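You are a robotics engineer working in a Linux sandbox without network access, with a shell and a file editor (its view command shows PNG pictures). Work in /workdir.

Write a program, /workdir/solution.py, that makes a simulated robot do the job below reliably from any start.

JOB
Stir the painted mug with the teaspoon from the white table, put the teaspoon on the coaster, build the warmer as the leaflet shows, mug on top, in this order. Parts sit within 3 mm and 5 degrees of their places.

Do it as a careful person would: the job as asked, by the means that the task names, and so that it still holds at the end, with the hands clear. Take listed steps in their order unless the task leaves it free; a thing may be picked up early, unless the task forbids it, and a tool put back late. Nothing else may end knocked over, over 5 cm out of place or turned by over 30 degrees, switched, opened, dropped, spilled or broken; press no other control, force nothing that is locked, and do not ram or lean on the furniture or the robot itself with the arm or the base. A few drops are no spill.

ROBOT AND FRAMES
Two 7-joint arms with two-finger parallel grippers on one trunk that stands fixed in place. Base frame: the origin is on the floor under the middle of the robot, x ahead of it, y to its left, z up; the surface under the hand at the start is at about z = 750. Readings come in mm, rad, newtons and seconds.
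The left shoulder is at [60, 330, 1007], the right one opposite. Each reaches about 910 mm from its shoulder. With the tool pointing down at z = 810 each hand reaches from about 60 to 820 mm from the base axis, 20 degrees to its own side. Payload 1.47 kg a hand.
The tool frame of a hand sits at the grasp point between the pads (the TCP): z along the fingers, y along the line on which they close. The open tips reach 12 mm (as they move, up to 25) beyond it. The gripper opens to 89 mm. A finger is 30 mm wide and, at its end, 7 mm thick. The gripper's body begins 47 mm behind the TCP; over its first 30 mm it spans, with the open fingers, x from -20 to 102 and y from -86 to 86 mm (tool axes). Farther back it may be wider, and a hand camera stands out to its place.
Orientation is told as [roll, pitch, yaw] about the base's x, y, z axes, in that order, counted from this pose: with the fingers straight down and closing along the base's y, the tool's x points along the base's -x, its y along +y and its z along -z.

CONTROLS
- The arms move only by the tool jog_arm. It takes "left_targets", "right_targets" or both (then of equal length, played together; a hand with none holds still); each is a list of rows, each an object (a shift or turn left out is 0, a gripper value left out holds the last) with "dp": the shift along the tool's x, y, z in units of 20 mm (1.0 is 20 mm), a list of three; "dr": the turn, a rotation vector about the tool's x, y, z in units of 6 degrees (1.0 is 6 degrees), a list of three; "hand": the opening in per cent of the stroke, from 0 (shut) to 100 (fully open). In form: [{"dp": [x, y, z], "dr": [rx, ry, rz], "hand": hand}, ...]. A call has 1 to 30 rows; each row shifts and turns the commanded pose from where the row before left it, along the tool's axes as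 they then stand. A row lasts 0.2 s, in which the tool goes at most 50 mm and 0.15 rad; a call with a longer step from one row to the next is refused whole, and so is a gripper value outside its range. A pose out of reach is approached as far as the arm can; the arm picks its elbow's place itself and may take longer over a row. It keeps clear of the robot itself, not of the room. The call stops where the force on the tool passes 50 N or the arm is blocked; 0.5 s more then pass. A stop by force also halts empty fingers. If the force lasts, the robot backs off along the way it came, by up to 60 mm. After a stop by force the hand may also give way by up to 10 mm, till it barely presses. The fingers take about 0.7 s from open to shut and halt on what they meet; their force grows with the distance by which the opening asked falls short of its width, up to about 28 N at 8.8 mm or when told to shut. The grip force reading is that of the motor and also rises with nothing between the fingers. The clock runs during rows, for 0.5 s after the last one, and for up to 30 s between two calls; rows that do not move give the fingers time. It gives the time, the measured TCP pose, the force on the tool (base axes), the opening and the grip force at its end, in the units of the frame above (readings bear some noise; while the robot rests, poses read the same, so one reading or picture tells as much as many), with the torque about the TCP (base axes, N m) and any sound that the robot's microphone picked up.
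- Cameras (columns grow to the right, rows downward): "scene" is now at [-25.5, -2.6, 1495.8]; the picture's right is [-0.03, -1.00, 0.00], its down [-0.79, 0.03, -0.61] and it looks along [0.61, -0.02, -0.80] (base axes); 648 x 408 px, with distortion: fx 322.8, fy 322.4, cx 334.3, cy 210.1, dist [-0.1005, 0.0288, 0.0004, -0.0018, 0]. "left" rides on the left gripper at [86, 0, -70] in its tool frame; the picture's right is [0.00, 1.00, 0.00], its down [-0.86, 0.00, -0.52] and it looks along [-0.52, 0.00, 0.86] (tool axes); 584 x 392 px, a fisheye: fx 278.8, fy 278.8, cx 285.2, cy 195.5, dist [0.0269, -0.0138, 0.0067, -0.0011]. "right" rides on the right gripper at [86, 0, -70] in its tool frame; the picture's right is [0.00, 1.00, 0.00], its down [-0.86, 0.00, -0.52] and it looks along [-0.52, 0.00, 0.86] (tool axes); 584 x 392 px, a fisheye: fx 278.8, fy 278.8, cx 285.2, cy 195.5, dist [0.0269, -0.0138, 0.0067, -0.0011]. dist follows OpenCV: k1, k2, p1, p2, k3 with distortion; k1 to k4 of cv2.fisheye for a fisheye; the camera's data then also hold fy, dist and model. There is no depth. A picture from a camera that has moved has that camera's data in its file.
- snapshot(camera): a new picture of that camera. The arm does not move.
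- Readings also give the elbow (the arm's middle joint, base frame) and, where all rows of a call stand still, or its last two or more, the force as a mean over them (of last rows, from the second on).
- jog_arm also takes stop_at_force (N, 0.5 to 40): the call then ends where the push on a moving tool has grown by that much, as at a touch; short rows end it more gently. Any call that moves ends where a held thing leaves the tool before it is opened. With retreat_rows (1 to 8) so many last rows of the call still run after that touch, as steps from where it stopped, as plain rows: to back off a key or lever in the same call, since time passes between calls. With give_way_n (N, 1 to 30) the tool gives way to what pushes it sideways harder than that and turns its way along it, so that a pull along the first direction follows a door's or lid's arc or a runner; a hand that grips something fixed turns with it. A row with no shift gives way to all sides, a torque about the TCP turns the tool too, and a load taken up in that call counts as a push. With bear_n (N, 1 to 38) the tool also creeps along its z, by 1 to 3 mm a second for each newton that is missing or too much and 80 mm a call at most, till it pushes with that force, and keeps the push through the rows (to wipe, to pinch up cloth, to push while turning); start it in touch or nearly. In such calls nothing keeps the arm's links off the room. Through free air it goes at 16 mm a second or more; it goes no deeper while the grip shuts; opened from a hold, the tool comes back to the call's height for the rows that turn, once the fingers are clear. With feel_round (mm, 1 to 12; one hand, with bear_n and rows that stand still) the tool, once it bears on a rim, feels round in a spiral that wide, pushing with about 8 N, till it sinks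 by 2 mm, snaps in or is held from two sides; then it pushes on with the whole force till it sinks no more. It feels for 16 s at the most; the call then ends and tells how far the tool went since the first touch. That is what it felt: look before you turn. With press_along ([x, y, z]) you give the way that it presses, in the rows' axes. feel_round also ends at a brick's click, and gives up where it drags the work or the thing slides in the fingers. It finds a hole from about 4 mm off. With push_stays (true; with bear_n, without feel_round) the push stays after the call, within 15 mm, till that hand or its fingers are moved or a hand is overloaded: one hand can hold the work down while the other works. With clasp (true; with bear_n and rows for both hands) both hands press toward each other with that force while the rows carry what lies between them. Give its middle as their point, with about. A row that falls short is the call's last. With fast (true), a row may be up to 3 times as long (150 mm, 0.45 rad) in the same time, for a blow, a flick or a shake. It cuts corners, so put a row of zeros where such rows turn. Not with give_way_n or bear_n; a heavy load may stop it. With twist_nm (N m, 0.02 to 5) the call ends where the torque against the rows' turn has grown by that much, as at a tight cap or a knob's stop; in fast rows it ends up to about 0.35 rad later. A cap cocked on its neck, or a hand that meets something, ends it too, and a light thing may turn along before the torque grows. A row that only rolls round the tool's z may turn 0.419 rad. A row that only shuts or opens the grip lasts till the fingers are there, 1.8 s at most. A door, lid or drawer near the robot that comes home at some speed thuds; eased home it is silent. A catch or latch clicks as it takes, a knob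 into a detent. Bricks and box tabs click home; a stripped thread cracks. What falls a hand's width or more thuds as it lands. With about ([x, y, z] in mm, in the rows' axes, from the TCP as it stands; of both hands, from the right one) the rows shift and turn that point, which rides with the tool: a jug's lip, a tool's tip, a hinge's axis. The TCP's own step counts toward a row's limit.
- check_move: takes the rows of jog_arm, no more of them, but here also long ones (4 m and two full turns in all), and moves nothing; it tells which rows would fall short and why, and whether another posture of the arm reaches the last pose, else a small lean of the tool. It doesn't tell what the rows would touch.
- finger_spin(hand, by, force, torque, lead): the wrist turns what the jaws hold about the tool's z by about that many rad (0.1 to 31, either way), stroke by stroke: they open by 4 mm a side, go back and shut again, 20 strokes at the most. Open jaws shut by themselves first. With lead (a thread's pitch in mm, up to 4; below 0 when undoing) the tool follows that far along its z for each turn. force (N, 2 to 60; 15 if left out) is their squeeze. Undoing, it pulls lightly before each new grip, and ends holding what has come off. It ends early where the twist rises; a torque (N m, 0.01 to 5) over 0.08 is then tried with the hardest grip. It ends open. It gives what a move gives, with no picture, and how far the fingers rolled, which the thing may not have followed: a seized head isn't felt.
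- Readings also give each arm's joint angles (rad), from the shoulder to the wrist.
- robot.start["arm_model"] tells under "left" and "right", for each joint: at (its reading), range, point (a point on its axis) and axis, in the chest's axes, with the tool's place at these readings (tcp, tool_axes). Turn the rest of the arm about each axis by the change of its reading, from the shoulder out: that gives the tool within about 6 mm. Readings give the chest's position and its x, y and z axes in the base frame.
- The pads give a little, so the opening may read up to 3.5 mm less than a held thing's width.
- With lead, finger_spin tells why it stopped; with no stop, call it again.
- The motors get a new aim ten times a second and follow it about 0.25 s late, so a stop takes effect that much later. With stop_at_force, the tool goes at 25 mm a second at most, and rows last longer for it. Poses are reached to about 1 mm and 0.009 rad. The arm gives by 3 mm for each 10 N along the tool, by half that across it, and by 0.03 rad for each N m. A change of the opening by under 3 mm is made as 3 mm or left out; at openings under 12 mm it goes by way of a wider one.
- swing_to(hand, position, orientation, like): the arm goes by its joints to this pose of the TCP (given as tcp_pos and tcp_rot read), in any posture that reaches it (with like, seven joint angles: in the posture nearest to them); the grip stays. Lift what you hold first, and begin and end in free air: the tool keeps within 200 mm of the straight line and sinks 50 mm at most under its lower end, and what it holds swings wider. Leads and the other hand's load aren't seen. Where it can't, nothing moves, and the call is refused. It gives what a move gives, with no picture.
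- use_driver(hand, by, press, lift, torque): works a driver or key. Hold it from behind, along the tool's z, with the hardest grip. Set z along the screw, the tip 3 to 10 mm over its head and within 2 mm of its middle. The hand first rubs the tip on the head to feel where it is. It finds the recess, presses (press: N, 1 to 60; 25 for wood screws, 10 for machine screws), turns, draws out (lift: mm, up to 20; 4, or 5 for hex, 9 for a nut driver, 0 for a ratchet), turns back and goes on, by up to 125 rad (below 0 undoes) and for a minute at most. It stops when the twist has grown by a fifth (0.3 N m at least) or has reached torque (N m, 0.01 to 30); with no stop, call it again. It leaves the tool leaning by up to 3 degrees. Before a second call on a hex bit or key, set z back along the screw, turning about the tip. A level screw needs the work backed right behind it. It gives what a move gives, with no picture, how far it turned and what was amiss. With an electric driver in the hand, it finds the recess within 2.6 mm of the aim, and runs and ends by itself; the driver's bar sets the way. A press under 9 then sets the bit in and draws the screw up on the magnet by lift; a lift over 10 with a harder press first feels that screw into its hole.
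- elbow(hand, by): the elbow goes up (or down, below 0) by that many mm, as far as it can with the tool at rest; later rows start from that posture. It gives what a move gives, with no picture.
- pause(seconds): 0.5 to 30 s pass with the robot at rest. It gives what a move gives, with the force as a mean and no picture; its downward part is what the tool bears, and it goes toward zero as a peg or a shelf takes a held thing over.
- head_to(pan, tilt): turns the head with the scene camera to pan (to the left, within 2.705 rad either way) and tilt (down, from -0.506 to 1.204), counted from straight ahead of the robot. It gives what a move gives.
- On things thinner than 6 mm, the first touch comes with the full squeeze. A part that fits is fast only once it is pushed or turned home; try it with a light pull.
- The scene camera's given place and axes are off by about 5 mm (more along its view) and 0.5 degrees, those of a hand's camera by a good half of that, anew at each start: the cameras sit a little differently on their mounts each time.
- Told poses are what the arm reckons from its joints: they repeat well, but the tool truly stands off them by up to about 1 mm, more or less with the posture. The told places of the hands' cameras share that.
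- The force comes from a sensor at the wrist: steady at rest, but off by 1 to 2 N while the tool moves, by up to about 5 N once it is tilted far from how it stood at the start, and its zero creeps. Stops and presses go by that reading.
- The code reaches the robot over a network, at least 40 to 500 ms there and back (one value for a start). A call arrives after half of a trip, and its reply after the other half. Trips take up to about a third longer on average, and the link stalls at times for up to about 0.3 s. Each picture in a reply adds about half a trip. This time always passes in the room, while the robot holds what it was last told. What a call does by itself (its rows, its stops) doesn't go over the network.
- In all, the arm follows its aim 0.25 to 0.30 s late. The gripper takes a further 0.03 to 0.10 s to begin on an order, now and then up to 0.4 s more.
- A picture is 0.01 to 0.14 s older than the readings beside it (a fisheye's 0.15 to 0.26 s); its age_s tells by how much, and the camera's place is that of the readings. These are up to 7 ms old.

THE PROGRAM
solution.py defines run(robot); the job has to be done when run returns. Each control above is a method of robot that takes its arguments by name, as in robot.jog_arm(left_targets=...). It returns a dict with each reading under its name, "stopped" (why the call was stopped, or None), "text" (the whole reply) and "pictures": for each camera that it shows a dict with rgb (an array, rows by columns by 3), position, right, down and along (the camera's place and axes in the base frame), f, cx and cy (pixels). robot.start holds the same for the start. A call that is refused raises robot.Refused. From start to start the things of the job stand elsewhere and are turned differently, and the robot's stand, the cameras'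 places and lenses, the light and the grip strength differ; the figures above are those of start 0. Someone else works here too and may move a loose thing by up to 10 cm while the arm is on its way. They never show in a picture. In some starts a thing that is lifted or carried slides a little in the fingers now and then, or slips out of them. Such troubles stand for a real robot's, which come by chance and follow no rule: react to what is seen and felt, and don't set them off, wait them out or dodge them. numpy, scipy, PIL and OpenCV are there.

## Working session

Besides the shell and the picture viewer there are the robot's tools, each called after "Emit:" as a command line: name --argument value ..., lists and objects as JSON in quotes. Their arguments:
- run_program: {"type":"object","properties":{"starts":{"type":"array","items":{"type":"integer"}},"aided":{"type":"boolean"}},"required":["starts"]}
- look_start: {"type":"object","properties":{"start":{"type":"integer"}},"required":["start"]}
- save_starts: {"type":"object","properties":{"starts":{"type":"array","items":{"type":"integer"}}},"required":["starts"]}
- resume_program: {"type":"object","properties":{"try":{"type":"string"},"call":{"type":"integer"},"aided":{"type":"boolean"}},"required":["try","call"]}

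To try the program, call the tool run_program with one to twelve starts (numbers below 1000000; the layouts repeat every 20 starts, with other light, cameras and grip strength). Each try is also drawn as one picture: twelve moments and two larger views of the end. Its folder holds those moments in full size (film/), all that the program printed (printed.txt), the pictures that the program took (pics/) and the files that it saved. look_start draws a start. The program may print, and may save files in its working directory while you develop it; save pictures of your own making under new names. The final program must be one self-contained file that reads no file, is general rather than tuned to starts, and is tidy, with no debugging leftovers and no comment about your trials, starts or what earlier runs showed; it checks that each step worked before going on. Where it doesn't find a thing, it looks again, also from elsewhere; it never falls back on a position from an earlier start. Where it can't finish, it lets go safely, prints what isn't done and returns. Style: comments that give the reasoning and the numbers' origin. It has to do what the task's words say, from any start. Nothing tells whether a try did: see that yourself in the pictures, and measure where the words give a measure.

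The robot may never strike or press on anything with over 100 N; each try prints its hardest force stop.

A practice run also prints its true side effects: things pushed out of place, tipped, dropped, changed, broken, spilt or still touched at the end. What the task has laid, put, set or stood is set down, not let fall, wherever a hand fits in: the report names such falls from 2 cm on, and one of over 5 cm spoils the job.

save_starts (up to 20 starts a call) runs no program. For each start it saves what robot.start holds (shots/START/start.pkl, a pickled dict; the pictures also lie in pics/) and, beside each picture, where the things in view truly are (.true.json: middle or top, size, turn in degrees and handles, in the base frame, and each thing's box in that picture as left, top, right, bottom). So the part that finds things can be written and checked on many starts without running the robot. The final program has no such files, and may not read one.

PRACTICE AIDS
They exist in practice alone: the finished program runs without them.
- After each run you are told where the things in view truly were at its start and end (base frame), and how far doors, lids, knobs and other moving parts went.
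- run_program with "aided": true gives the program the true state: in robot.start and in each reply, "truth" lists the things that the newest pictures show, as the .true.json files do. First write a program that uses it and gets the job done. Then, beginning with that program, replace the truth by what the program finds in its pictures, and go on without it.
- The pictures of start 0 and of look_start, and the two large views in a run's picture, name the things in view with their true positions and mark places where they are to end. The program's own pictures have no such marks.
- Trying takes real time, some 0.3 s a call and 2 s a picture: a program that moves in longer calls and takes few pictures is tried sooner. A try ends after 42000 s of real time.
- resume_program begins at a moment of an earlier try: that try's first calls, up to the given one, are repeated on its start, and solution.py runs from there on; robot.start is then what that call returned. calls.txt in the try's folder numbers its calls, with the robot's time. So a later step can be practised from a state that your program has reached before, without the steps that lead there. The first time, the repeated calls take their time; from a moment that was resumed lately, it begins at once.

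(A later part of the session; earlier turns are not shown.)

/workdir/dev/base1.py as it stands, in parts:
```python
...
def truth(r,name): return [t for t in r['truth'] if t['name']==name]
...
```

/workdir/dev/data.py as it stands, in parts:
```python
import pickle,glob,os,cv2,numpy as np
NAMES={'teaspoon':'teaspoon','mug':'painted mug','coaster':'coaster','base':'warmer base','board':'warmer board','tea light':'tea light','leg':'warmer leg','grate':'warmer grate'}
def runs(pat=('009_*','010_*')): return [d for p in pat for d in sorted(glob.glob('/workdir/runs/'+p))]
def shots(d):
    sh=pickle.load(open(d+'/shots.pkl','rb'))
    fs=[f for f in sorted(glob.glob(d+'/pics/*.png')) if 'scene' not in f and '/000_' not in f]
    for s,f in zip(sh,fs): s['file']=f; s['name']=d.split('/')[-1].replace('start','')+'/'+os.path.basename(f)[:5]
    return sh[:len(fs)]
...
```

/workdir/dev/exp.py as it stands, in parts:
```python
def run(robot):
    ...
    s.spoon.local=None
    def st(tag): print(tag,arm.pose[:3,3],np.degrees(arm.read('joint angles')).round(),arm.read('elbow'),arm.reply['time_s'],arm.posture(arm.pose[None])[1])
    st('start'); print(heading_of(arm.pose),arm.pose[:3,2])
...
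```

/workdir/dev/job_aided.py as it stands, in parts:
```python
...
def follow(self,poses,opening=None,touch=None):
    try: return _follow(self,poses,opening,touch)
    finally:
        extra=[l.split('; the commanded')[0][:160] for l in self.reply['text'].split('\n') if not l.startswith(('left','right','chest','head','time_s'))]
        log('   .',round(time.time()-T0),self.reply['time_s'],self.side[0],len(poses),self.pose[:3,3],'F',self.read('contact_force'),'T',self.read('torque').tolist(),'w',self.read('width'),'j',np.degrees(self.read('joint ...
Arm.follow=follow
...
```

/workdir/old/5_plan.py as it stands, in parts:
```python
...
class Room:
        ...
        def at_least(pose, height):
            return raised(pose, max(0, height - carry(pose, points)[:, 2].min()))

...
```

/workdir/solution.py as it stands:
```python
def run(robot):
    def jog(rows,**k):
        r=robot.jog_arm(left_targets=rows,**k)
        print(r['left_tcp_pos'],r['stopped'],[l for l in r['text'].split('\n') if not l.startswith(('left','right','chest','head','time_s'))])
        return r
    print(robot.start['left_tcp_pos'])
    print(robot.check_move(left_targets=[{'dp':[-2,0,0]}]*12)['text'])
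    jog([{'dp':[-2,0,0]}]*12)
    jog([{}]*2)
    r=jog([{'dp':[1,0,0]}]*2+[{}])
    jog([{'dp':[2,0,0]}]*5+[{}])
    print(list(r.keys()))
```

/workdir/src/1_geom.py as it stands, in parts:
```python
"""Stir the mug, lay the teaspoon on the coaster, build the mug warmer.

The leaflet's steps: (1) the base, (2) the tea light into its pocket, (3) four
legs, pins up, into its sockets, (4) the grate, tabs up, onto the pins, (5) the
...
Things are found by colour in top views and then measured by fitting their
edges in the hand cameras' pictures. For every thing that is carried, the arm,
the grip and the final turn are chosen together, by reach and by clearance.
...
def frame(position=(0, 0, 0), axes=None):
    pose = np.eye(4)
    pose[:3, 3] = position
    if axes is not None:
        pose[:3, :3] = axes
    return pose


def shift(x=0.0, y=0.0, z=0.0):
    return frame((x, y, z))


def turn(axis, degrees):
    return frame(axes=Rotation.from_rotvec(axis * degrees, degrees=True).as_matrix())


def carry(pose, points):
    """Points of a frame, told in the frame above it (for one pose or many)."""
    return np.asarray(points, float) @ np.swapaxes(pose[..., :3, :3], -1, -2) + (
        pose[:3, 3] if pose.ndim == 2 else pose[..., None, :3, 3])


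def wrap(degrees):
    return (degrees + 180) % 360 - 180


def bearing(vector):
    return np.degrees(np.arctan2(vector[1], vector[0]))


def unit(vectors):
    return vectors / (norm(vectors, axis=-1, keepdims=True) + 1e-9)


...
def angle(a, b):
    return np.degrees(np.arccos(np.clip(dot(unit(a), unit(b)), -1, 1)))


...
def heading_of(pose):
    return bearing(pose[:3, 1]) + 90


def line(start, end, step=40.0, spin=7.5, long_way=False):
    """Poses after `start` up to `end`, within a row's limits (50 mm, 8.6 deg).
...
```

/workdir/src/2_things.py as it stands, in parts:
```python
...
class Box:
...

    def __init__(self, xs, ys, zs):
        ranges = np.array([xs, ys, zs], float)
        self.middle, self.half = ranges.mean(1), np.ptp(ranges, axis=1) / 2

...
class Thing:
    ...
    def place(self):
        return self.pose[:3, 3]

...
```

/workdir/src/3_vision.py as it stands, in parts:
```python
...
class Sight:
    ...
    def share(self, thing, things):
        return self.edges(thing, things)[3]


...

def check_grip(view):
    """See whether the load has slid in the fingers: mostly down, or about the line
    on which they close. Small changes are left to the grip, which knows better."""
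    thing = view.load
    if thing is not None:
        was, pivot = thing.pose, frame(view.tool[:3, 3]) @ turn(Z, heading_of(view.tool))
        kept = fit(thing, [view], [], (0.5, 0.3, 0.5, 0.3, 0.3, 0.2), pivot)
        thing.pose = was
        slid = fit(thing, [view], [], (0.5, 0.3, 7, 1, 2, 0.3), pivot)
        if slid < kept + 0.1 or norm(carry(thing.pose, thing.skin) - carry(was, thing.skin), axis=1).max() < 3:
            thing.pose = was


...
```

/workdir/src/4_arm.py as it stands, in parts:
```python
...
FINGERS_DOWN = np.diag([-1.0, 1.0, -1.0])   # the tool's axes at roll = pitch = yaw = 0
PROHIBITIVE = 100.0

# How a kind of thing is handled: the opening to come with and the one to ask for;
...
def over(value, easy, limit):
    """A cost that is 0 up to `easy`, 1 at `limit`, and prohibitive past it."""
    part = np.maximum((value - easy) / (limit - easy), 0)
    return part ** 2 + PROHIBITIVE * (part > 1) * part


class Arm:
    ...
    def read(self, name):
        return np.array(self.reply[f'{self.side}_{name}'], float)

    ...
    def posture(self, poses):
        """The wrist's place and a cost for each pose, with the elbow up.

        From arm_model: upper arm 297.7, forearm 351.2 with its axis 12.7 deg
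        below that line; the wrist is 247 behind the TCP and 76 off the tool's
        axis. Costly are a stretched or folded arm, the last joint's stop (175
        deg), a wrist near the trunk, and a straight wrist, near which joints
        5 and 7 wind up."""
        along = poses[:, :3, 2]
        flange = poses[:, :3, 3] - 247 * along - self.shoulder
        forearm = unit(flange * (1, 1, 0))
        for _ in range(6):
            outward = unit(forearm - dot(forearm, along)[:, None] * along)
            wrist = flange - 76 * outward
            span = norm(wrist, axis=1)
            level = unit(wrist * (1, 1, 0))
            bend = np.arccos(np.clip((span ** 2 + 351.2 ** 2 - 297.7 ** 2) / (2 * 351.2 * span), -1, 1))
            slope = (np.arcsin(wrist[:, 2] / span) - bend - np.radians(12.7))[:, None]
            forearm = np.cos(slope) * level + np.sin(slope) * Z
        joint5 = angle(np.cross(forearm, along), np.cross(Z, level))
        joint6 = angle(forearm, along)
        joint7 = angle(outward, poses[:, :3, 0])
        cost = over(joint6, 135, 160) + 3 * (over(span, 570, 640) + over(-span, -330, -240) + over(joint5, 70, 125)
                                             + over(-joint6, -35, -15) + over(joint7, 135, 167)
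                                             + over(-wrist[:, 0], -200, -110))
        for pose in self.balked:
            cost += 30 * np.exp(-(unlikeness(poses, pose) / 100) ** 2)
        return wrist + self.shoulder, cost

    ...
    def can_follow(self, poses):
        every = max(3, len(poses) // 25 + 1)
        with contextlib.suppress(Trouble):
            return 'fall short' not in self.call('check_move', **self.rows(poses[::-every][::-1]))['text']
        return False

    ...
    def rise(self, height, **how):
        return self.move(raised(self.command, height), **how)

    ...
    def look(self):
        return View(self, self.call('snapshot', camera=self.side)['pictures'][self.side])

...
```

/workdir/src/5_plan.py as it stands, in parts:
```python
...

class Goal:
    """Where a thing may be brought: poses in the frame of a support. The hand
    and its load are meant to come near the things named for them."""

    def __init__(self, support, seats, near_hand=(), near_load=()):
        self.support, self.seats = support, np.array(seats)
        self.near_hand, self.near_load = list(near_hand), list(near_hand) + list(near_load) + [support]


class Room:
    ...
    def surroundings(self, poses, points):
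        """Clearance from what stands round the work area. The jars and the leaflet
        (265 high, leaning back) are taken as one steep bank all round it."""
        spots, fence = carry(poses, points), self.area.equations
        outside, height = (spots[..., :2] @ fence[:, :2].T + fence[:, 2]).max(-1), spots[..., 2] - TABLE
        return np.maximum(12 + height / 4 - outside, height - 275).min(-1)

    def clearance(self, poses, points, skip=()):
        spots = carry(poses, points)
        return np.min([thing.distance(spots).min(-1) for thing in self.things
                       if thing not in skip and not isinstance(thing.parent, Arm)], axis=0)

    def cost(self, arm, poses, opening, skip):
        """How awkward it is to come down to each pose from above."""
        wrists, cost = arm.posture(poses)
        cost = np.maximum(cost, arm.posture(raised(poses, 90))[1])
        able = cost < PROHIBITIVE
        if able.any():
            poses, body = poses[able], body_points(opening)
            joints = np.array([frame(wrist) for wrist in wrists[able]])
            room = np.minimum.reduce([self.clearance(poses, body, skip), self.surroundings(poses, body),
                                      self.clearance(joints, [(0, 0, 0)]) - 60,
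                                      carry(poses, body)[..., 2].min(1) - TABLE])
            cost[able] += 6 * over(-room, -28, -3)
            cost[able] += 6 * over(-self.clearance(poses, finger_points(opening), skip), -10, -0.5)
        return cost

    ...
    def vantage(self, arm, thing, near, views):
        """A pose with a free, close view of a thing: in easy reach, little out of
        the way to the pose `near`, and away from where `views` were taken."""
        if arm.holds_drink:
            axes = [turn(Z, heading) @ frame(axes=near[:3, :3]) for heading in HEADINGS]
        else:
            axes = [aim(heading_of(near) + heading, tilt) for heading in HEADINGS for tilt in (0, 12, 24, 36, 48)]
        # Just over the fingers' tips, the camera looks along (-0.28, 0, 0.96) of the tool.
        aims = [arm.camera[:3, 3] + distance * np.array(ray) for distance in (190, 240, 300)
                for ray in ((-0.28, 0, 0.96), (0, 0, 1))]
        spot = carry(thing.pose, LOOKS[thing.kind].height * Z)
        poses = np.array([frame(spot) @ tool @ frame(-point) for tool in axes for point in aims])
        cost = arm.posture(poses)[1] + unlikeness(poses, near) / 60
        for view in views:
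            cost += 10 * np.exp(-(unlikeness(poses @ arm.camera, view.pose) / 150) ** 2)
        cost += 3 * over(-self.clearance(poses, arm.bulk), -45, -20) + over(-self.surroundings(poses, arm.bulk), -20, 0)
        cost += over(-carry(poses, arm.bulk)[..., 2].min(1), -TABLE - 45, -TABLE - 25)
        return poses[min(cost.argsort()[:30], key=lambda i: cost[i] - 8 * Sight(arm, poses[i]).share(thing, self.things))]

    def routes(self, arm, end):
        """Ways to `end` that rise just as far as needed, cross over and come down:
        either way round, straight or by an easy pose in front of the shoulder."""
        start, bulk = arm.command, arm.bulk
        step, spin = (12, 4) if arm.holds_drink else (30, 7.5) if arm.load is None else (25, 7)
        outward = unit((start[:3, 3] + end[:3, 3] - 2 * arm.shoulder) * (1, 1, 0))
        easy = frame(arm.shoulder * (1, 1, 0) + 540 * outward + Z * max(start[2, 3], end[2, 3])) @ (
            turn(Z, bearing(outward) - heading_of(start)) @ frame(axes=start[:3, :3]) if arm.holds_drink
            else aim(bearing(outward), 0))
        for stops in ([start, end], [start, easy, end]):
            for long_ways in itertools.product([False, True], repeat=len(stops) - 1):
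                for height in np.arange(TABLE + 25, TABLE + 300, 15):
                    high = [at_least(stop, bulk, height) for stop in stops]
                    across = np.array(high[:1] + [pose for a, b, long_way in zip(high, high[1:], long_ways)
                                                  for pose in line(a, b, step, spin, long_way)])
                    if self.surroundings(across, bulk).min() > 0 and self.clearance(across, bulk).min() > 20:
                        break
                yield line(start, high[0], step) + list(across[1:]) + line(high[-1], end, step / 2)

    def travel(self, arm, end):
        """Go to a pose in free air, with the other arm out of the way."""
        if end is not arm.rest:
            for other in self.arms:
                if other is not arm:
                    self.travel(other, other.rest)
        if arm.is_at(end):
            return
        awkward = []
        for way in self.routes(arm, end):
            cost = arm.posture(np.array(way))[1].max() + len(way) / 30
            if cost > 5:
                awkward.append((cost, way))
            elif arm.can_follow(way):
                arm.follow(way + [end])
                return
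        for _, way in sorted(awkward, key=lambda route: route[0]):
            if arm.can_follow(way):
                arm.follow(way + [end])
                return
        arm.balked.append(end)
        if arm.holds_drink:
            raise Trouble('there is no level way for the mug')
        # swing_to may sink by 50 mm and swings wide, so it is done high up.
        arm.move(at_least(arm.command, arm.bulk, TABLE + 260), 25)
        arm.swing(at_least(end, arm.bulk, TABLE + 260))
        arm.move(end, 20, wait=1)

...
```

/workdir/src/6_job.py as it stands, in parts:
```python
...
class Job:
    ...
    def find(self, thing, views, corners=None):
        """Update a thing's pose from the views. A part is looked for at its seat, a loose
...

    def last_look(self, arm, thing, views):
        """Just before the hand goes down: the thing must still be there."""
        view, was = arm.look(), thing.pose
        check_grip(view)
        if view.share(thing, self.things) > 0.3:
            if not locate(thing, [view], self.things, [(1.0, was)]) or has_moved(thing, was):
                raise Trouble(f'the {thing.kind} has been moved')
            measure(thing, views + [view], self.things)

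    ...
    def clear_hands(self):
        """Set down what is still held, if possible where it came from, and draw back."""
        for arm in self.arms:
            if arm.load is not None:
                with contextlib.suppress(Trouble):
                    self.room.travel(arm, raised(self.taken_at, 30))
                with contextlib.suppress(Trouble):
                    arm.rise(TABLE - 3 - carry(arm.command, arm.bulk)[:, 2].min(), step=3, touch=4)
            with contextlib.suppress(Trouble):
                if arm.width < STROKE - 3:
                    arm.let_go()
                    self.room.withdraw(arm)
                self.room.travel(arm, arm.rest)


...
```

```bash
cd /workdir && cat > dev/foot.py <<'E'


# ======== dev only: logging (truth, where given, is only logged, never used)
import pickle, time, traceback, sys
np.set_printoptions(precision=1,suppress=True,linewidth=250)
_LOG=open('log.txt','w'); _T0=time.time(); _SHOTS=[]; _J=[]; _TRUTH=[[]]
_NAMES={'teaspoon':'teaspoon','mug':'painted mug','coaster':'coaster','base':'warmer base','board':'warmer board','tea light':'tea light','leg':'warmer leg','grate':'warmer grate'}
_MID={'teaspoon':(0,0,7),'mug':(18.5,0,51.5),'coaster':(0,0,3),'base':(0,0,9),'board':(0,0,12),'tea light':(0,0,11),'leg':(0,0,35),'grate':(0,0,9)}
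_print=print
def log(*a): _print(*a,file=_LOG,flush=True)
def print(*a): _print(*a); log('PRINT',*a)
def _vs(th):
    c=[t for t in _TRUTH[0] if t['name']==_NAMES[th.kind]]
    if not c: return ''
    mid=carry(th.pose,_MID[th.kind]); t=min(c,key=lambda t:norm(t['centre']-mid)); d=mid-t['centre']
    n={'base':4,'grate':4,'board':4,'mug':1,'teaspoon':1}.get(th.kind)
    return f"{'ERR' if norm(d)>3.5 else 'err'} {d} tilt {angle(th.pose[:3,2],Z):.0f}/{t['tilt']}"+(f" dyaw {wrap((bearing(th.pose[:3,0])-t['yaw'])*n)/n:.1f}" if n else '')
def _wrap(owner,name):
    def deco(f):
        old=owner[name] if isinstance(owner,dict) else getattr(owner,name)
        new=lambda *a,**k:f(old,*a,**k)
        owner.__setitem__(name,new) if isinstance(owner,dict) else setattr(owner,name,new)
    return deco
_N=[0]
@_wrap(Arm,'call')
def _(old,s,control,**k):
    _N[0]+=1
    try: r=old(s,control,**k)
    except Trouble as e: log('   .',_N[0],'REFUSED',str(e)[:200]); raise
    if control=='check_move':
        if 'fall short' in r['text']: log('   .',_N[0],'check',r['text'][r['text'].find('('):][:150])
    elif control=='snapshot':
        _TRUTH[0]=r.get('truth',[]); f=sys._getframe(); tags=[]
        while f: tags.append(f.f_code.co_name); th=f.f_locals.get('thing') if f.f_code.co_name in('inspect','last_look') else None; tags+=[_J[0].things.index(th)] if th else []; f=f.f_back
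        tags=[t for t in tags if isinstance(t,int) or t in('survey','inspect','last_look','take','bring','put','place','stir')]
        _SHOTS.append(dict(n=_N[0],side=s.side,tool=s.pose,width=s.width,truth=_TRUTH[0],tag='survey' if tags[:1]==['survey'] else tags,pic={a:b for a,b in r['pictures'][s.side].items() if a!='rgb'},load=s.load and (s.load.kind,s.load.local.copy()),things=[(t.kind,t.pose.copy(),t is s.load) for t in _J[0].things]))
        log('   .',_N[0],'snap',len(_SHOTS)-1,tags)
    else:
        g=lambda n:np.array(r[f'{s.side}_{n}']); P=frame(g('tcp_pos'),Rotation.from_euler('xyz',g('tcp_rot')).as_matrix()@FINGERS_DOWN)
        extra=[l.split('; the commanded')[0].replace('the force on the tool changed by as much as was asked','touch')[:140] for l in r['text'].split('\n') if not l.startswith(('left','right','chest','head','time_s'))]
        log('   .',_N[0],f'{time.time()-_T0:.0f}',r['time_s'],s.side[0],len(k.get(s.side+'_targets',[])) or control,P[:3,3],'h',round(heading_of(P)),'t',round(90-angle(P[:3,0],Z)),'F',g('contact_force'),'w',g('width'),'j',np.degrees(g('joint angles'))[2:].round().astype(int),*extra)
    return r
@_wrap(globals(),'locate')
def _(old,th,views,things,guesses):
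    was=th.pose; t0=time.time(); _SC.clear(); ok=old(th,views,things,guesses); d=gap(was,th.pose)
    log('LOC' if ok else 'MISS',th.kind,len(views),'views',len(guesses),'guesses','first %.2f best %.2f'%(_SC[0],max(_SC)),'share %.2f'%views[-1].share(th,things),th.place,'moved %.1f %.1f'%d,_vs(th),'%.1fs'%(time.time()-t0)); return ok
_SC=[]
@_wrap(globals(),'fit')
def _(old,*a): s=old(*a); _SC.append(s); return s
@_wrap(globals(),'check_grip')
def _(old,v):
    if v.load is None: return
    was=v.load.pose; _SC.clear(); old(v); d=gap(was,v.load.pose)
    log('SLID' if d[0]>.01 else 'grip',v.load.kind,['%.2f'%s for s in _SC],v.load.place-was[:3,3],'%.1f'%d[1],_vs(v.load))
@_wrap(Room,'plan')
def _(old,s,th,goals):
    t0=time.time(); a,g=old(s,th,goals); G=th.pose@g; log('PLAN',th.kind,a.side,round(heading_of(G)),round(90-angle(G[:3,0],Z)),'%.1fs'%(time.time()-t0)); return a,g
@_wrap(Job,'__init__')
def _(old,s,robot): _J[:]=[s]; old(s,robot)
@_wrap(Job,'put')
def _(old,s,arm,goal):
    n=len(_SHOTS); k=arm.load.kind; r=old(s,arm,goal); log('PUT',k,len(_SHOTS)-n-1); return r
@_wrap(globals(),'run')
def _(old,robot):
    try: old(robot); log('END')
    except Exception: log(traceback.format_exc()); raise
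    finally: pickle.dump(_SHOTS,open('shots.pkl','wb'))
E
cat > dev/build.sh <<'E'
#!/bin/bash
# build.sh final | build.sh dev [extra python files or 'code' ...]
cd /workdir; cat src/*.py > solution.py
[ "$1" = final ] && exit
cat dev/foot.py >> solution.py; shift
for x in "$@"; do if [ -f "$x" ]; then cat "$x"; else echo "$x"; fi >> solution.py; done
E
chmod +x dev/build.sh
cat > dev/dry.py <<'E'
# dry run with a fake robot and true poses: planning only
import sys,pickle,json,glob,os,time
os.chdir('/tmp')
for f in sorted(glob.glob('/workdir/src/*.py')): exec(compile(open(f).read(),f,'exec'))
np.set_printoptions(precision=1,suppress=True,linewidth=200)
NAMES={'teaspoon':'teaspoon','mug':'painted mug','coaster':'coaster','base':'warmer base','board':'warmer board','tea light':'tea light'}
def true_pose(kind,t):
    c=np.array(t['centre']);yaw=t['yaw']+(90 if kind in('grate','board') else 0)
    return frame(c-Z*t['size'][2]/2)@turn(Z,yaw)@shift(-18.5 if kind=='mug' else 0)
class Fake:
    class Refused(Exception): pass
    def __init__(s,n):
        s.start=pickle.load(open(f'/workdir/shots/{n}/start.pkl','rb')); s.r=dict(s.start); s.t=0; s.notes=[]
        s.truth={}
        for f in glob.glob(f'/workdir/shots/{n}/**/*.true.json',recursive=True):
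            j=json.load(open(f))
            for t in (j if isinstance(j,list) else j['things']): s.truth[t['name']]=t
    def pose(s,side): return frame(s.r[side+'_tcp_pos'],Rotation.from_euler('xyz',s.r[side+'_tcp_rot']).as_matrix()@FINGERS_DOWN)
    def walk(s,k):
        side='left' if 'left_targets' in k else 'right'; P=s.pose(side); out=[]
        for r in k[side+'_targets']: P=P@frame(np.array(r['dp'])*20)@turn(np.array(r['dr']),6); out.append(P)
        return side,out,k[side+'_targets']
    def jog_arm(s,**k):
        side,out,rows=s.walk(k); P=out[-1]; assert len(rows)<=30 and all(norm(r['dp'])<2.5 and norm(r['dr'])<1.43 for r in rows)
        s.r[side+'_tcp_pos']=P[:3,3]; s.r[side+'_tcp_rot']=Rotation.from_matrix(P[:3,:3]@FINGERS_DOWN).as_euler('xyz'); s.t+=.2*len(rows)+.8
        if 'hand' in rows[0]:
            w=rows[0]['hand']*.89; f=sys._getframe(4)
            if f.f_code.co_name=='take' and abs(w-f.f_locals['how'].shut)<.1: w={'teaspoon':8,'tea light':37.4,'leg':12,'grate':3,'mug':80}[f.f_locals['thing'].kind]
            s.r[side+'_width']=w
        return dict(s.r,stopped=None)
    def check_move(s,**k):
        side,out,_=s.walk(k); c=J.arms[side=='right'].posture(np.array(out))[1].max()
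        if c>PROHIBITIVE: s.notes.append('x')
        return {'text':'fall short' if c>PROHIBITIVE else ''}
    def swing_to(s,hand,position,orientation,like=None):
        s.notes.append('SWING'); s.r[hand+'_tcp_pos']=position; s.r[hand+'_tcp_rot']=orientation; return dict(s.r)
    def snapshot(s,camera):
        a=J.arms[camera=='right']; C=a.pose@a.camera; s.t+=.4
        return {'pictures':{camera:dict(a.lens,position=C[:3,3],right=C[:3,0],down=C[:3,1],along=C[:3,2])}}
def locate(th,views,things,guesses):
    if th.place[2]<0: th.pose=true_pose(th.kind,R.truth[NAMES[th.kind]])
    else: R.notes.append('%s%d'%(th.kind[:3] if th.kind!='tea light' else 'lig',10*views[-1].share(th,things)))
    return True
likely_poses=lambda *a:[]; check_grip=measure=lambda *a:1; is_even=lambda *a:True; Arm.calibrate=lambda *a:0
_i=Job.__init__
def init(s,r):
    global J; J=s; _i(s,r)
Job.__init__=init
for n in sys.argv[1:]:
    R=Fake(n); t0=time.time()
    if not all(v in R.truth for v in NAMES.values()): print(n,'truth lacks',[v for v in NAMES.values() if v not in R.truth]); continue
    run(R); print(n,'sim %.0f cpu %.0f'%(R.t,time.time()-t0),*R.notes)
E
cat dev/plantest.py | head -12; python3 dev/dry.py 0 1
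```

```text
import sys,os,json,pickle,time
sys.path.insert(0,'/workdir'); os.chdir('/tmp')
from solution import *
class R: pass
for n in range(20):
    r=R(); r.start=pickle.load(open(f'/workdir/shots/{n}/start.pkl','rb'))
    r.start['truth']=[t for c in('scene','left','right') for t in json.load(open(f'/workdir/shots/{n}/pics/000_{c}.true.json'))['things']]
    s=Job(r); s.update(r.start['truth']); out=[]; t0=time.time()
    def pl(th,goals):
        cost,arm,grip=s.room.plan(s.arms,th,goals); G=th.pose@grip
        out.append(f"{th.kind[:5]} {cost:.0f}{arm.side[0]} {wrap(heading_of(G)):.0f}/{90-angle(G[:3,0],Z):.0f}")
        g=goals[-1]; c=s.room.goal_costs(arm,th,grip[None],g)[0]; th.parent=g.support; th.local=g.seats[c.argmin()]; return arm
0 sim 459 cpu 9 tea10 tea10 mug9 mug3 mug8 coa9 coa6 coa8 tea10 lig10 lig10 bas10 bas7 bas8 lig10 boa7 leg7 leg8 bas8 bas3 bas7 leg7 boa6 leg7 leg8 bas7 bas6 leg7 boa4 leg8 leg7 bas6 bas3 bas4 leg8 boa7 leg8 leg7 bas4 bas5 bas2 leg8 boa8 gra10 gra9 bas2 bas0 gra9 mug10 mug10 bas0 gra6 gra3 bas0 gra2 mug10
1 truth lacks ['warmer board']
```

```bash
cd /workdir && python3 - <<'E'
s=open('dev/dry.py').read()
s=s.replace("    if not all(v in R.truth","    if 'warmer board' not in R.truth: g=R.truth['warmer grate']; R.truth['warmer board']=dict(centre=carry(true_pose('grate',g),(-45,0,-4)),yaw=g['yaw'],size=[0,0,24])\n    if not all(v in R.truth")
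s=s.replace("    else: R.notes.append(","    elif sys._getframe(2).f_code.co_name!='find': R.notes.append(")
open('dev/dry.py','w').write(s)
E
(python3 dev/dry.py 0 1 2 3 4 5 6 7 8 9 > /tmp/a.txt 2>&1 & python3 dev/dry.py 10 11 12 13 14 15 16 17 18 19 > /tmp/b.txt 2>&1; wait); cat /tmp/a.txt /tmp/b.txt | sed 's/ [a-z]*\(10\|[7-9]\)\b//g'
```

```text
0 sim 459 cpu 11 mug3 coa6 bas3 bas6 bas3 bas4 bas5 bas2 gra6 gra3
1 sim 459 cpu coa6 bas4 bas6 bas5 bas5 bas4 bas3 gra6 gra3
2 sim 448 cpu mug6 coa6 bas6 bas5 bas6 bas4 bas5 bas4 bas3 gra3
3 sim 466 cpu x x x x x x SWING mug4 coa6 bas4 bas5 bas5 bas5 bas3 bas2 gra6 gra3
4 sim 420 cpu mug3 coa6 bas5 bas6 bas6 bas5 bas5 bas3 bas3 gra6 gra4
5 sim 425 cpu mug4 coa6 bas6 bas5 bas6 bas6 bas5 bas5 bas3 bas3 gra3
6 sim 461 cpu mug4 bas6 bas6 bas5 bas5 bas4 bas3 gra6 gra4
7 sim 466 cpu mug3 coa6 bas3 bas6 bas3 bas5 bas3 bas3 gra6 gra4
8 sim 431 cpu coa6 bas6 bas5 bas6 bas3 bas5 bas4 bas3 gra6 gra3
9 sim 454 cpu 11 mug3 bas5 bas6 bas4 bas5 bas3 bas3 gra6 gra4
10 sim 443 cpu 11 bas3 bas6 bas4 bas5 bas4 bas3 gra6 gra4
11 sim 434 cpu 11 x x x x x x SWING x x x x x x SWING bas3 bas5 bas6 bas3 bas5 bas4 bas2
12 sim 468 cpu 11 x x x x x x SWING coa6 bas5 bas4 bas5 bas4 bas2
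13 sim 423 cpu bas5 bas5 bas6 bas3 bas5 bas3 bas3 gra3
there is no level way for the mug; trying again
14 sim 471 cpu 12 x mug3 x x x x x x SWING coa6 bas3 bas6 bas3 bas5 bas3 bas3 x x x x x x
15 sim 459 cpu mug3 coa6 bas6 bas3 bas4 bas4 bas2 gra6 gra3
16 sim 471 cpu coa6 bas3 bas4 bas6 bas4 bas5 bas4 bas3
17 sim 449 cpu bas6 bas3 bas6 bas5 bas5 bas3 bas3
18 sim 441 cpu 11 bas6 bas6 bas4 bas5 bas4 bas3 gra6 gra4
19 sim 438 cpu 11 mug6 coa6 bas4 bas6 bas4 bas5 bas4 bas3 gra6 gra4
```

```bash
cd /workdir && python3 - <<'E'
s=open('dev/dry.py').read()
s=s.replace("        if c>PROHIBITIVE: s.notes.append('x')","""        if c>PROHIBITIVE: s.notes.append('x')
        if c>PROHIBITIVE and os.environ.get('V'):
            a=J.arms[side=='right']; cs=a.posture(np.array(out))[1]; d=lambda P:f"{P[:3,3].round()} h{wrap(heading_of(P)):.0f} t{90-angle(P[:3,0],Z):.0f}"
            o=over; L=[]; globals()['over']=lambda v,e,l:(L.append(round(float(v[0]))),o(v,e,l))[1]; a.posture(out[cs.argmax()][None]); globals()['over']=o
            print(side,a.load and a.load.kind,d(a.pose),'->',d(out[-1]),'| worst',d(out[cs.argmax()]),'j6,span,j5,j7,wx',[L[i] for i in(0,1,3,5,6)])""")
open('dev/dry.py','w').write(s)
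E
V=1 python3 dev/dry.py 3 11 12 14 | sed 's/  */ /g' | awk '!s[$0]++' | grep -v '^[0-9]* sim'| cut -c1-190
```

```text
right teaspoon [639. -10. 954.] h87 t12 -> [639. 47. 976.] h147 t-68 | worst [639. 16. 964.] h114 t-24 j6,span,j5,j7,wx [96, 647, 23, 76, -478]
right teaspoon [639. -10. 954.] h87 t12 -> [639. 47. 976.] h147 t-68 | worst [603. 17. 976.] h-137 t-47 j6,span,j5,j7,wx [13, 493, 18, 74, -371]
right teaspoon [639. -10. 954.] h87 t12 -> [639. 47. 976.] h147 t-68 | worst [591. 7. 976.] h100 t-40 j6,span,j5,j7,wx [115, 661, 35, 63, -442]
right teaspoon [639. -10. 954.] h87 t12 -> [639. 47. 976.] h147 t-68 | worst [594. -26. 963.] h-154 t7 j6,span,j5,j7,wx [86, 607, 0, 177, -496]
right teaspoon [639. -10. 954.] h87 t12 -> [639. 47. 976.] h147 t-68 | worst [589. -28. 964.] h-141 t7 j6,span,j5,j7,wx [84, 600, 1, 171, -486]
right teaspoon [639. -10. 954.] h87 t12 -> [639. 47. 976.] h147 t-68 | worst [639. 11. 962.] h-22 t-17 j6,span,j5,j7,wx [106, 676, 13, 50, -581]
right teaspoon [635. 84. 940.] h63 t24 -> [667. 152. 973.] h168 t-80 | worst [624. 114. 973.] h-136 t-60 j6,span,j5,j7,wx [8, 562, 48, 4, -432]
right teaspoon [635. 84. 940.] h63 t24 -> [667. 152. 973.] h168 t-80 | worst [587. 82. 973.] h109 t-44 j6,span,j5,j7,wx [113, 692, 39, 66, -413]
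right teaspoon [635. 84. 940.] h63 t24 -> [667. 152. 973.] h168 t-80 | worst [647. 110. 952.] h-35 t-16 j6,span,j5,j7,wx [99, 708, 15, 68, -580]
right teaspoon [635. 84. 940.] h63 t24 -> [667. 152. 973.] h168 t-80 | worst [649. 114. 954.] h109 t-21 j6,span,j5,j7,wx [101, 720, 19, 67, -503]
right teaspoon [635. 84. 940.] h63 t24 -> [667. 152. 973.] h168 t-80 | worst [568. 44. 955.] h-143 t13 j6,span,j5,j7,wx [103, 645, 0, 179, -492]
right teaspoon [635. 84. 940.] h63 t24 -> [667. 152. 973.] h168 t-80 | worst [574. 47. 954.] h-156 t14 j6,span,j5,j7,wx [109, 654, 3, 169, -508]
right teaspoon [669. 149. 928.] h-102 t-80 -> [532. 181. 897.] h-12 t36 | worst [587. 168. 945.] h-48 t-10 j6,span,j5,j7,wx [93, 674, 10, 88, -499]
right teaspoon [669. 149. 928.] h-102 t-80 -> [532. 181. 897.] h-12 t36 | worst [567. 94. 953.] h-32 t-41 j6,span,j5,j7,wx [111, 674, 37, 65, -588]
right teaspoon [669. 149. 928.] h-102 t-80 -> [532. 181. 897.] h-12 t36 | worst [591. 167. 946.] h104 t-14 j6,span,j5,j7,wx [100, 708, 12, 58, -464]
right teaspoon [669. 149. 928.] h-102 t-80 -> [532. 181. 897.] h-12 t36 | worst [630. 128. 967.] h-142 t-65 j6,span,j5,j7,wx [6, 550, 129, 32, -389]
right teaspoon [669. 149. 928.] h-102 t-80 -> [532. 181. 897.] h-12 t36 | worst [501. 118. 926.] h-143 t21 j6,span,j5,j7,wx [113, 667, 3, 172, -460]
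right teaspoon [669. 149. 928.] h-102 t-80 -> [532. 181. 897.] h-12 t36 | worst [634. 131. 968.] h-137 t-67 j6,span,j5,j7,wx [7, 554, 134, 1, -429]
right teaspoon [612. 107. 935.] h165 t-56 -> [602. 52. 954.] h75 t12 | worst [559. 56. 969.] h108 t-31 j6,span,j5,j7,wx [102, 641, 27, 62, -405]
right teaspoon [612. 107. 935.] h165 t-56 -> [602. 52. 954.] h75 t12 | worst [607. 78. 967.] h118 t-21 j6,span,j5,j7,wx [100, 655, 20, 77, -449]
right teaspoon [612. 107. 935.] h165 t-56 -> [602. 52. 954.] h75 t12 | worst [586. 82. 976.] h-145 t-44 j6,span,j5,j7,wx [9, 475, 11, 129, -390]
right teaspoon [612. 107. 935.] h165 t-56 -> [602. 52. 954.] h75 t12 | worst [559. 29. 954.] h-158 t7 j6,span,j5,j7,wx [84, 604, 2, 168, -466]
right teaspoon [612. 107. 935.] h165 t-56 -> [602. 52. 954.] h75 t12 | worst [581. 77. 975.] h-134 t-41 j6,span,j5,j7,wx [11, 461, 22, 146, -343]
right teaspoon [612. 107. 935.] h165 t-56 -> [602. 52. 954.] h75 t12 | worst [606. 71. 963.] h-19 t-12 j6,span,j5,j7,wx [103, 664, 9, 53, -531]
right teaspoon [640. 58. 940.] h-9 t24 -> [712. 42. 984.] h-114 t-44 | worst [616. -2. 984.] h-41 t-22 j6,span,j5,j7,wx [99, 643, 20, 66, -558]
right teaspoon [712. 42. 939.] h-114 t-44 -> [640. 58. 940.] h-9 t24 | worst [630. 4. 975.] h-52 t-25 j6,span,j5,j7,wx [94, 640, 24, 73, -566]
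right teaspoon [712. 42. 939.] h-114 t-44 -> [640. 58. 940.] h-9 t24 | worst [681. 28. 982.] h-149 t-37 j6,span,j5,j7,wx [22, 523, 2, 177, -440]
right teaspoon [712. 42. 939.] h-114 t-44 -> [640. 58. 940.] h-9 t24 | worst [672. 51. 967.] h-55 t-6 j6,span,j5,j7,wx [95, 679, 6, 86, -561]
right teaspoon [712. 42. 939.] h-114 t-44 -> [640. 58. 940.] h-9 t24 | worst [675. 50. 970.] h116 t-9 j6,span,j5,j7,wx [96, 685, 9, 82, -535]
right teaspoon [712. 42. 939.] h-114 t-44 -> [640. 58. 940.] h-9 t24 | worst [604. 27. 946.] h-105 t17 j6,span,j5,j7,wx [107, 660, 11, 140, -501]
right mug [714. 46. 852.] h66 t36 -> [ 541. -136. 1000.] h-10 t36 | worst [574. -63. 974.] h34 t36 j6,span,j5,j7,wx [14, 395, 14, 21, -331]
right mug [714. 46. 852.] h66 t36 -> [ 541. -136. 1000.] h-10 t36 | worst [620. -53. 941.] h25 t36 j6,span,j5,j7,wx [10, 428, 4, 6, -376]
right mug [714. 46. 852.] h66 t36 -> [ 541. -136. 1000.] h-10 t36 | worst [ 542. -113. 1000.] h-166 t36 j6,span,j5,j7,wx [134, 654, 6, 170, -567]
right mug [714. 46. 852.] h66 t36 -> [ 541. -136. 1000.] h-10 t36 | worst [626. -46. 929.] h-150 t36 j6,span,j5,j7,wx [126, 736, 2, 177, -637]
right mug [714. 46. 852.] h66 t36 -> [ 541. -136. 1000.] h-10 t36 | worst [638. -13. 920.] h-151 t36 j6,span,j5,j7,wx [125, 759, 0, 180, -652]
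right mug [714. 46. 852.] h66 t36 -> [ 541. -136. 1000.] h-10 t36 | worst [636. -15. 922.] h-148 t36 j6,span,j5,j7,wx [125, 757, 2, 176, -644]
there is no level way for the mug; trying again
```

```bash
cd /workdir && python3 - <<'E'
s=open('src/5_plan.py').read()
old=s[s.index("    def routes"):s.index("    def travel")]
new='''    def routes(self, arm, end):
        """Ways to `end` that rise just as far as needed, cross over and come down: directly
        or by an easy pose in front of the shoulder; with the TCP or, which stretches the
        arm less, with the wrist going straight; and turning either way round."""
        start, bulk = arm.command, arm.bulk
        step, spin = (12, 4) if arm.holds_drink else (30, 7.5) if arm.load is None else (25, 7)
        outward = unit((start[:3, 3] + end[:3, 3] - 2 * arm.shoulder) * (1, 1, 0))
        easy = aim(bearing(outward), 90 - angle(start[:3, 0], Z) if arm.holds_drink else 0)
        easy[:3, 3] = (arm.shoulder + 490 * outward + WRIST * easy[:3, 2]) * (1, 1, 0) + Z * max(start[2, 3], end[2, 3])
        for stops, (back, pace) in itertools.product(([start, end], [start, easy, end]), ((0, 1), (WRIST, 0.6))):
            for long_ways in itertools.product([False, True], repeat=len(stops) - 1):
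                for height in np.arange(TABLE + 25, TABLE + 300, 15):
                    high = [at_least(stop, bulk, height) @ shift(z=-back) for stop in stops]
                    across = np.array(high[:1] + [pose for a, b, long_way in zip(high, high[1:], long_ways) for pose
                                                  in line(a, b, pace * step, pace * spin, long_way)]) @ shift(z=back)
                    if (self.surroundings(across, bulk).min() > 0 and self.clearance(across, bulk).min() > 20
                            and headroom(across, bulk).min() > 20):
                        yield line(start, across[0], step) + list(across[1:]) + line(across[-1], end, step / 2)
                        break

'''
s=s.replace(old,new)
s=s.replace("carry(poses, body)[..., 2].min(1) - TABLE])","headroom(poses, body)])").replace("over(-carry(poses, arm.bulk)[..., 2].min(1), -TABLE - 45, -TABLE - 25)","over(-headroom(poses, arm.bulk), -45, -25)")
s=s.replace('''class Goal:''','''def headroom(poses, points):
    return carry(poses, points)[..., 2].min(-1) - TABLE


class Goal:''')
open('src/5_plan.py','w').write(s)
s=open('src/4_arm.py').read()
s=s.replace("PROHIBITIVE = 100.0\n","WRIST = 247.0                               # behind the TCP\nPROHIBITIVE = 100.0\n").replace("- 247 * along","- WRIST * along").replace("the wrist is 247 behind the TCP and 76 off the tool's\n        axis.","the wrist lies 76 off the tool's axis.\n       ")
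open('src/4_arm.py','w').write(s)
s=open('src/6_job.py').read()
s=s.replace("arm.rise(TABLE - 3 - carry(arm.command, arm.bulk)[:, 2].min(), step=3, touch=4)","arm.rise(-headroom(arm.command, arm.bulk) - 3, step=3, touch=4)")
open('src/6_job.py','w').write(s)
E
(python3 dev/dry.py 0 1 2 3 4 5 6 7 8 9 > /tmp/a.txt 2>&1 & python3 dev/dry.py 10 11 12 13 14 15 16 17 18 19 > /tmp/b.txt 2>&1; wait); cat /tmp/a.txt /tmp/b.txt | sed 's/ [a-z]\{3\}[0-9]\+\b//g' | tr '\n' ';'; dev/build.sh dev 'STIR_TURNS=0' 'spokes_=spokes; spokes=lambda n: spokes_(1 if n==6 else n)'; wc -l src/*
```

```text
0 sim 459 cpu 11;1 sim 460 cpu 11;2 sim 442 cpu 11;3 sim 473 cpu 11;4 sim 420 cpu 11;5 sim 425 cpu 11;6 sim 461 cpu 11;7 sim 468 cpu 11;8 sim 430 cpu 10;9 sim 454 cpu 10;10 sim 443 cpu 11;11 sim 447 cpu 11;12 sim 476 cpu 11;13 sim 425 cpu 10;there is no level way for the mug; trying again;14 sim 479 cpu 19 x x x x x x x x x x x x;15 sim 459 cpu 11;16 sim 471 cpu 10;17 sim 453 cpu 10;18 sim 441 cpu 11;19 sim 438 cpu 10;  123 src/1_geom.py
  252 src/2_things.py
  272 src/3_vision.py
  195 src/4_arm.py
  184 src/5_plan.py
  254 src/6_job.py
 1280 total
```

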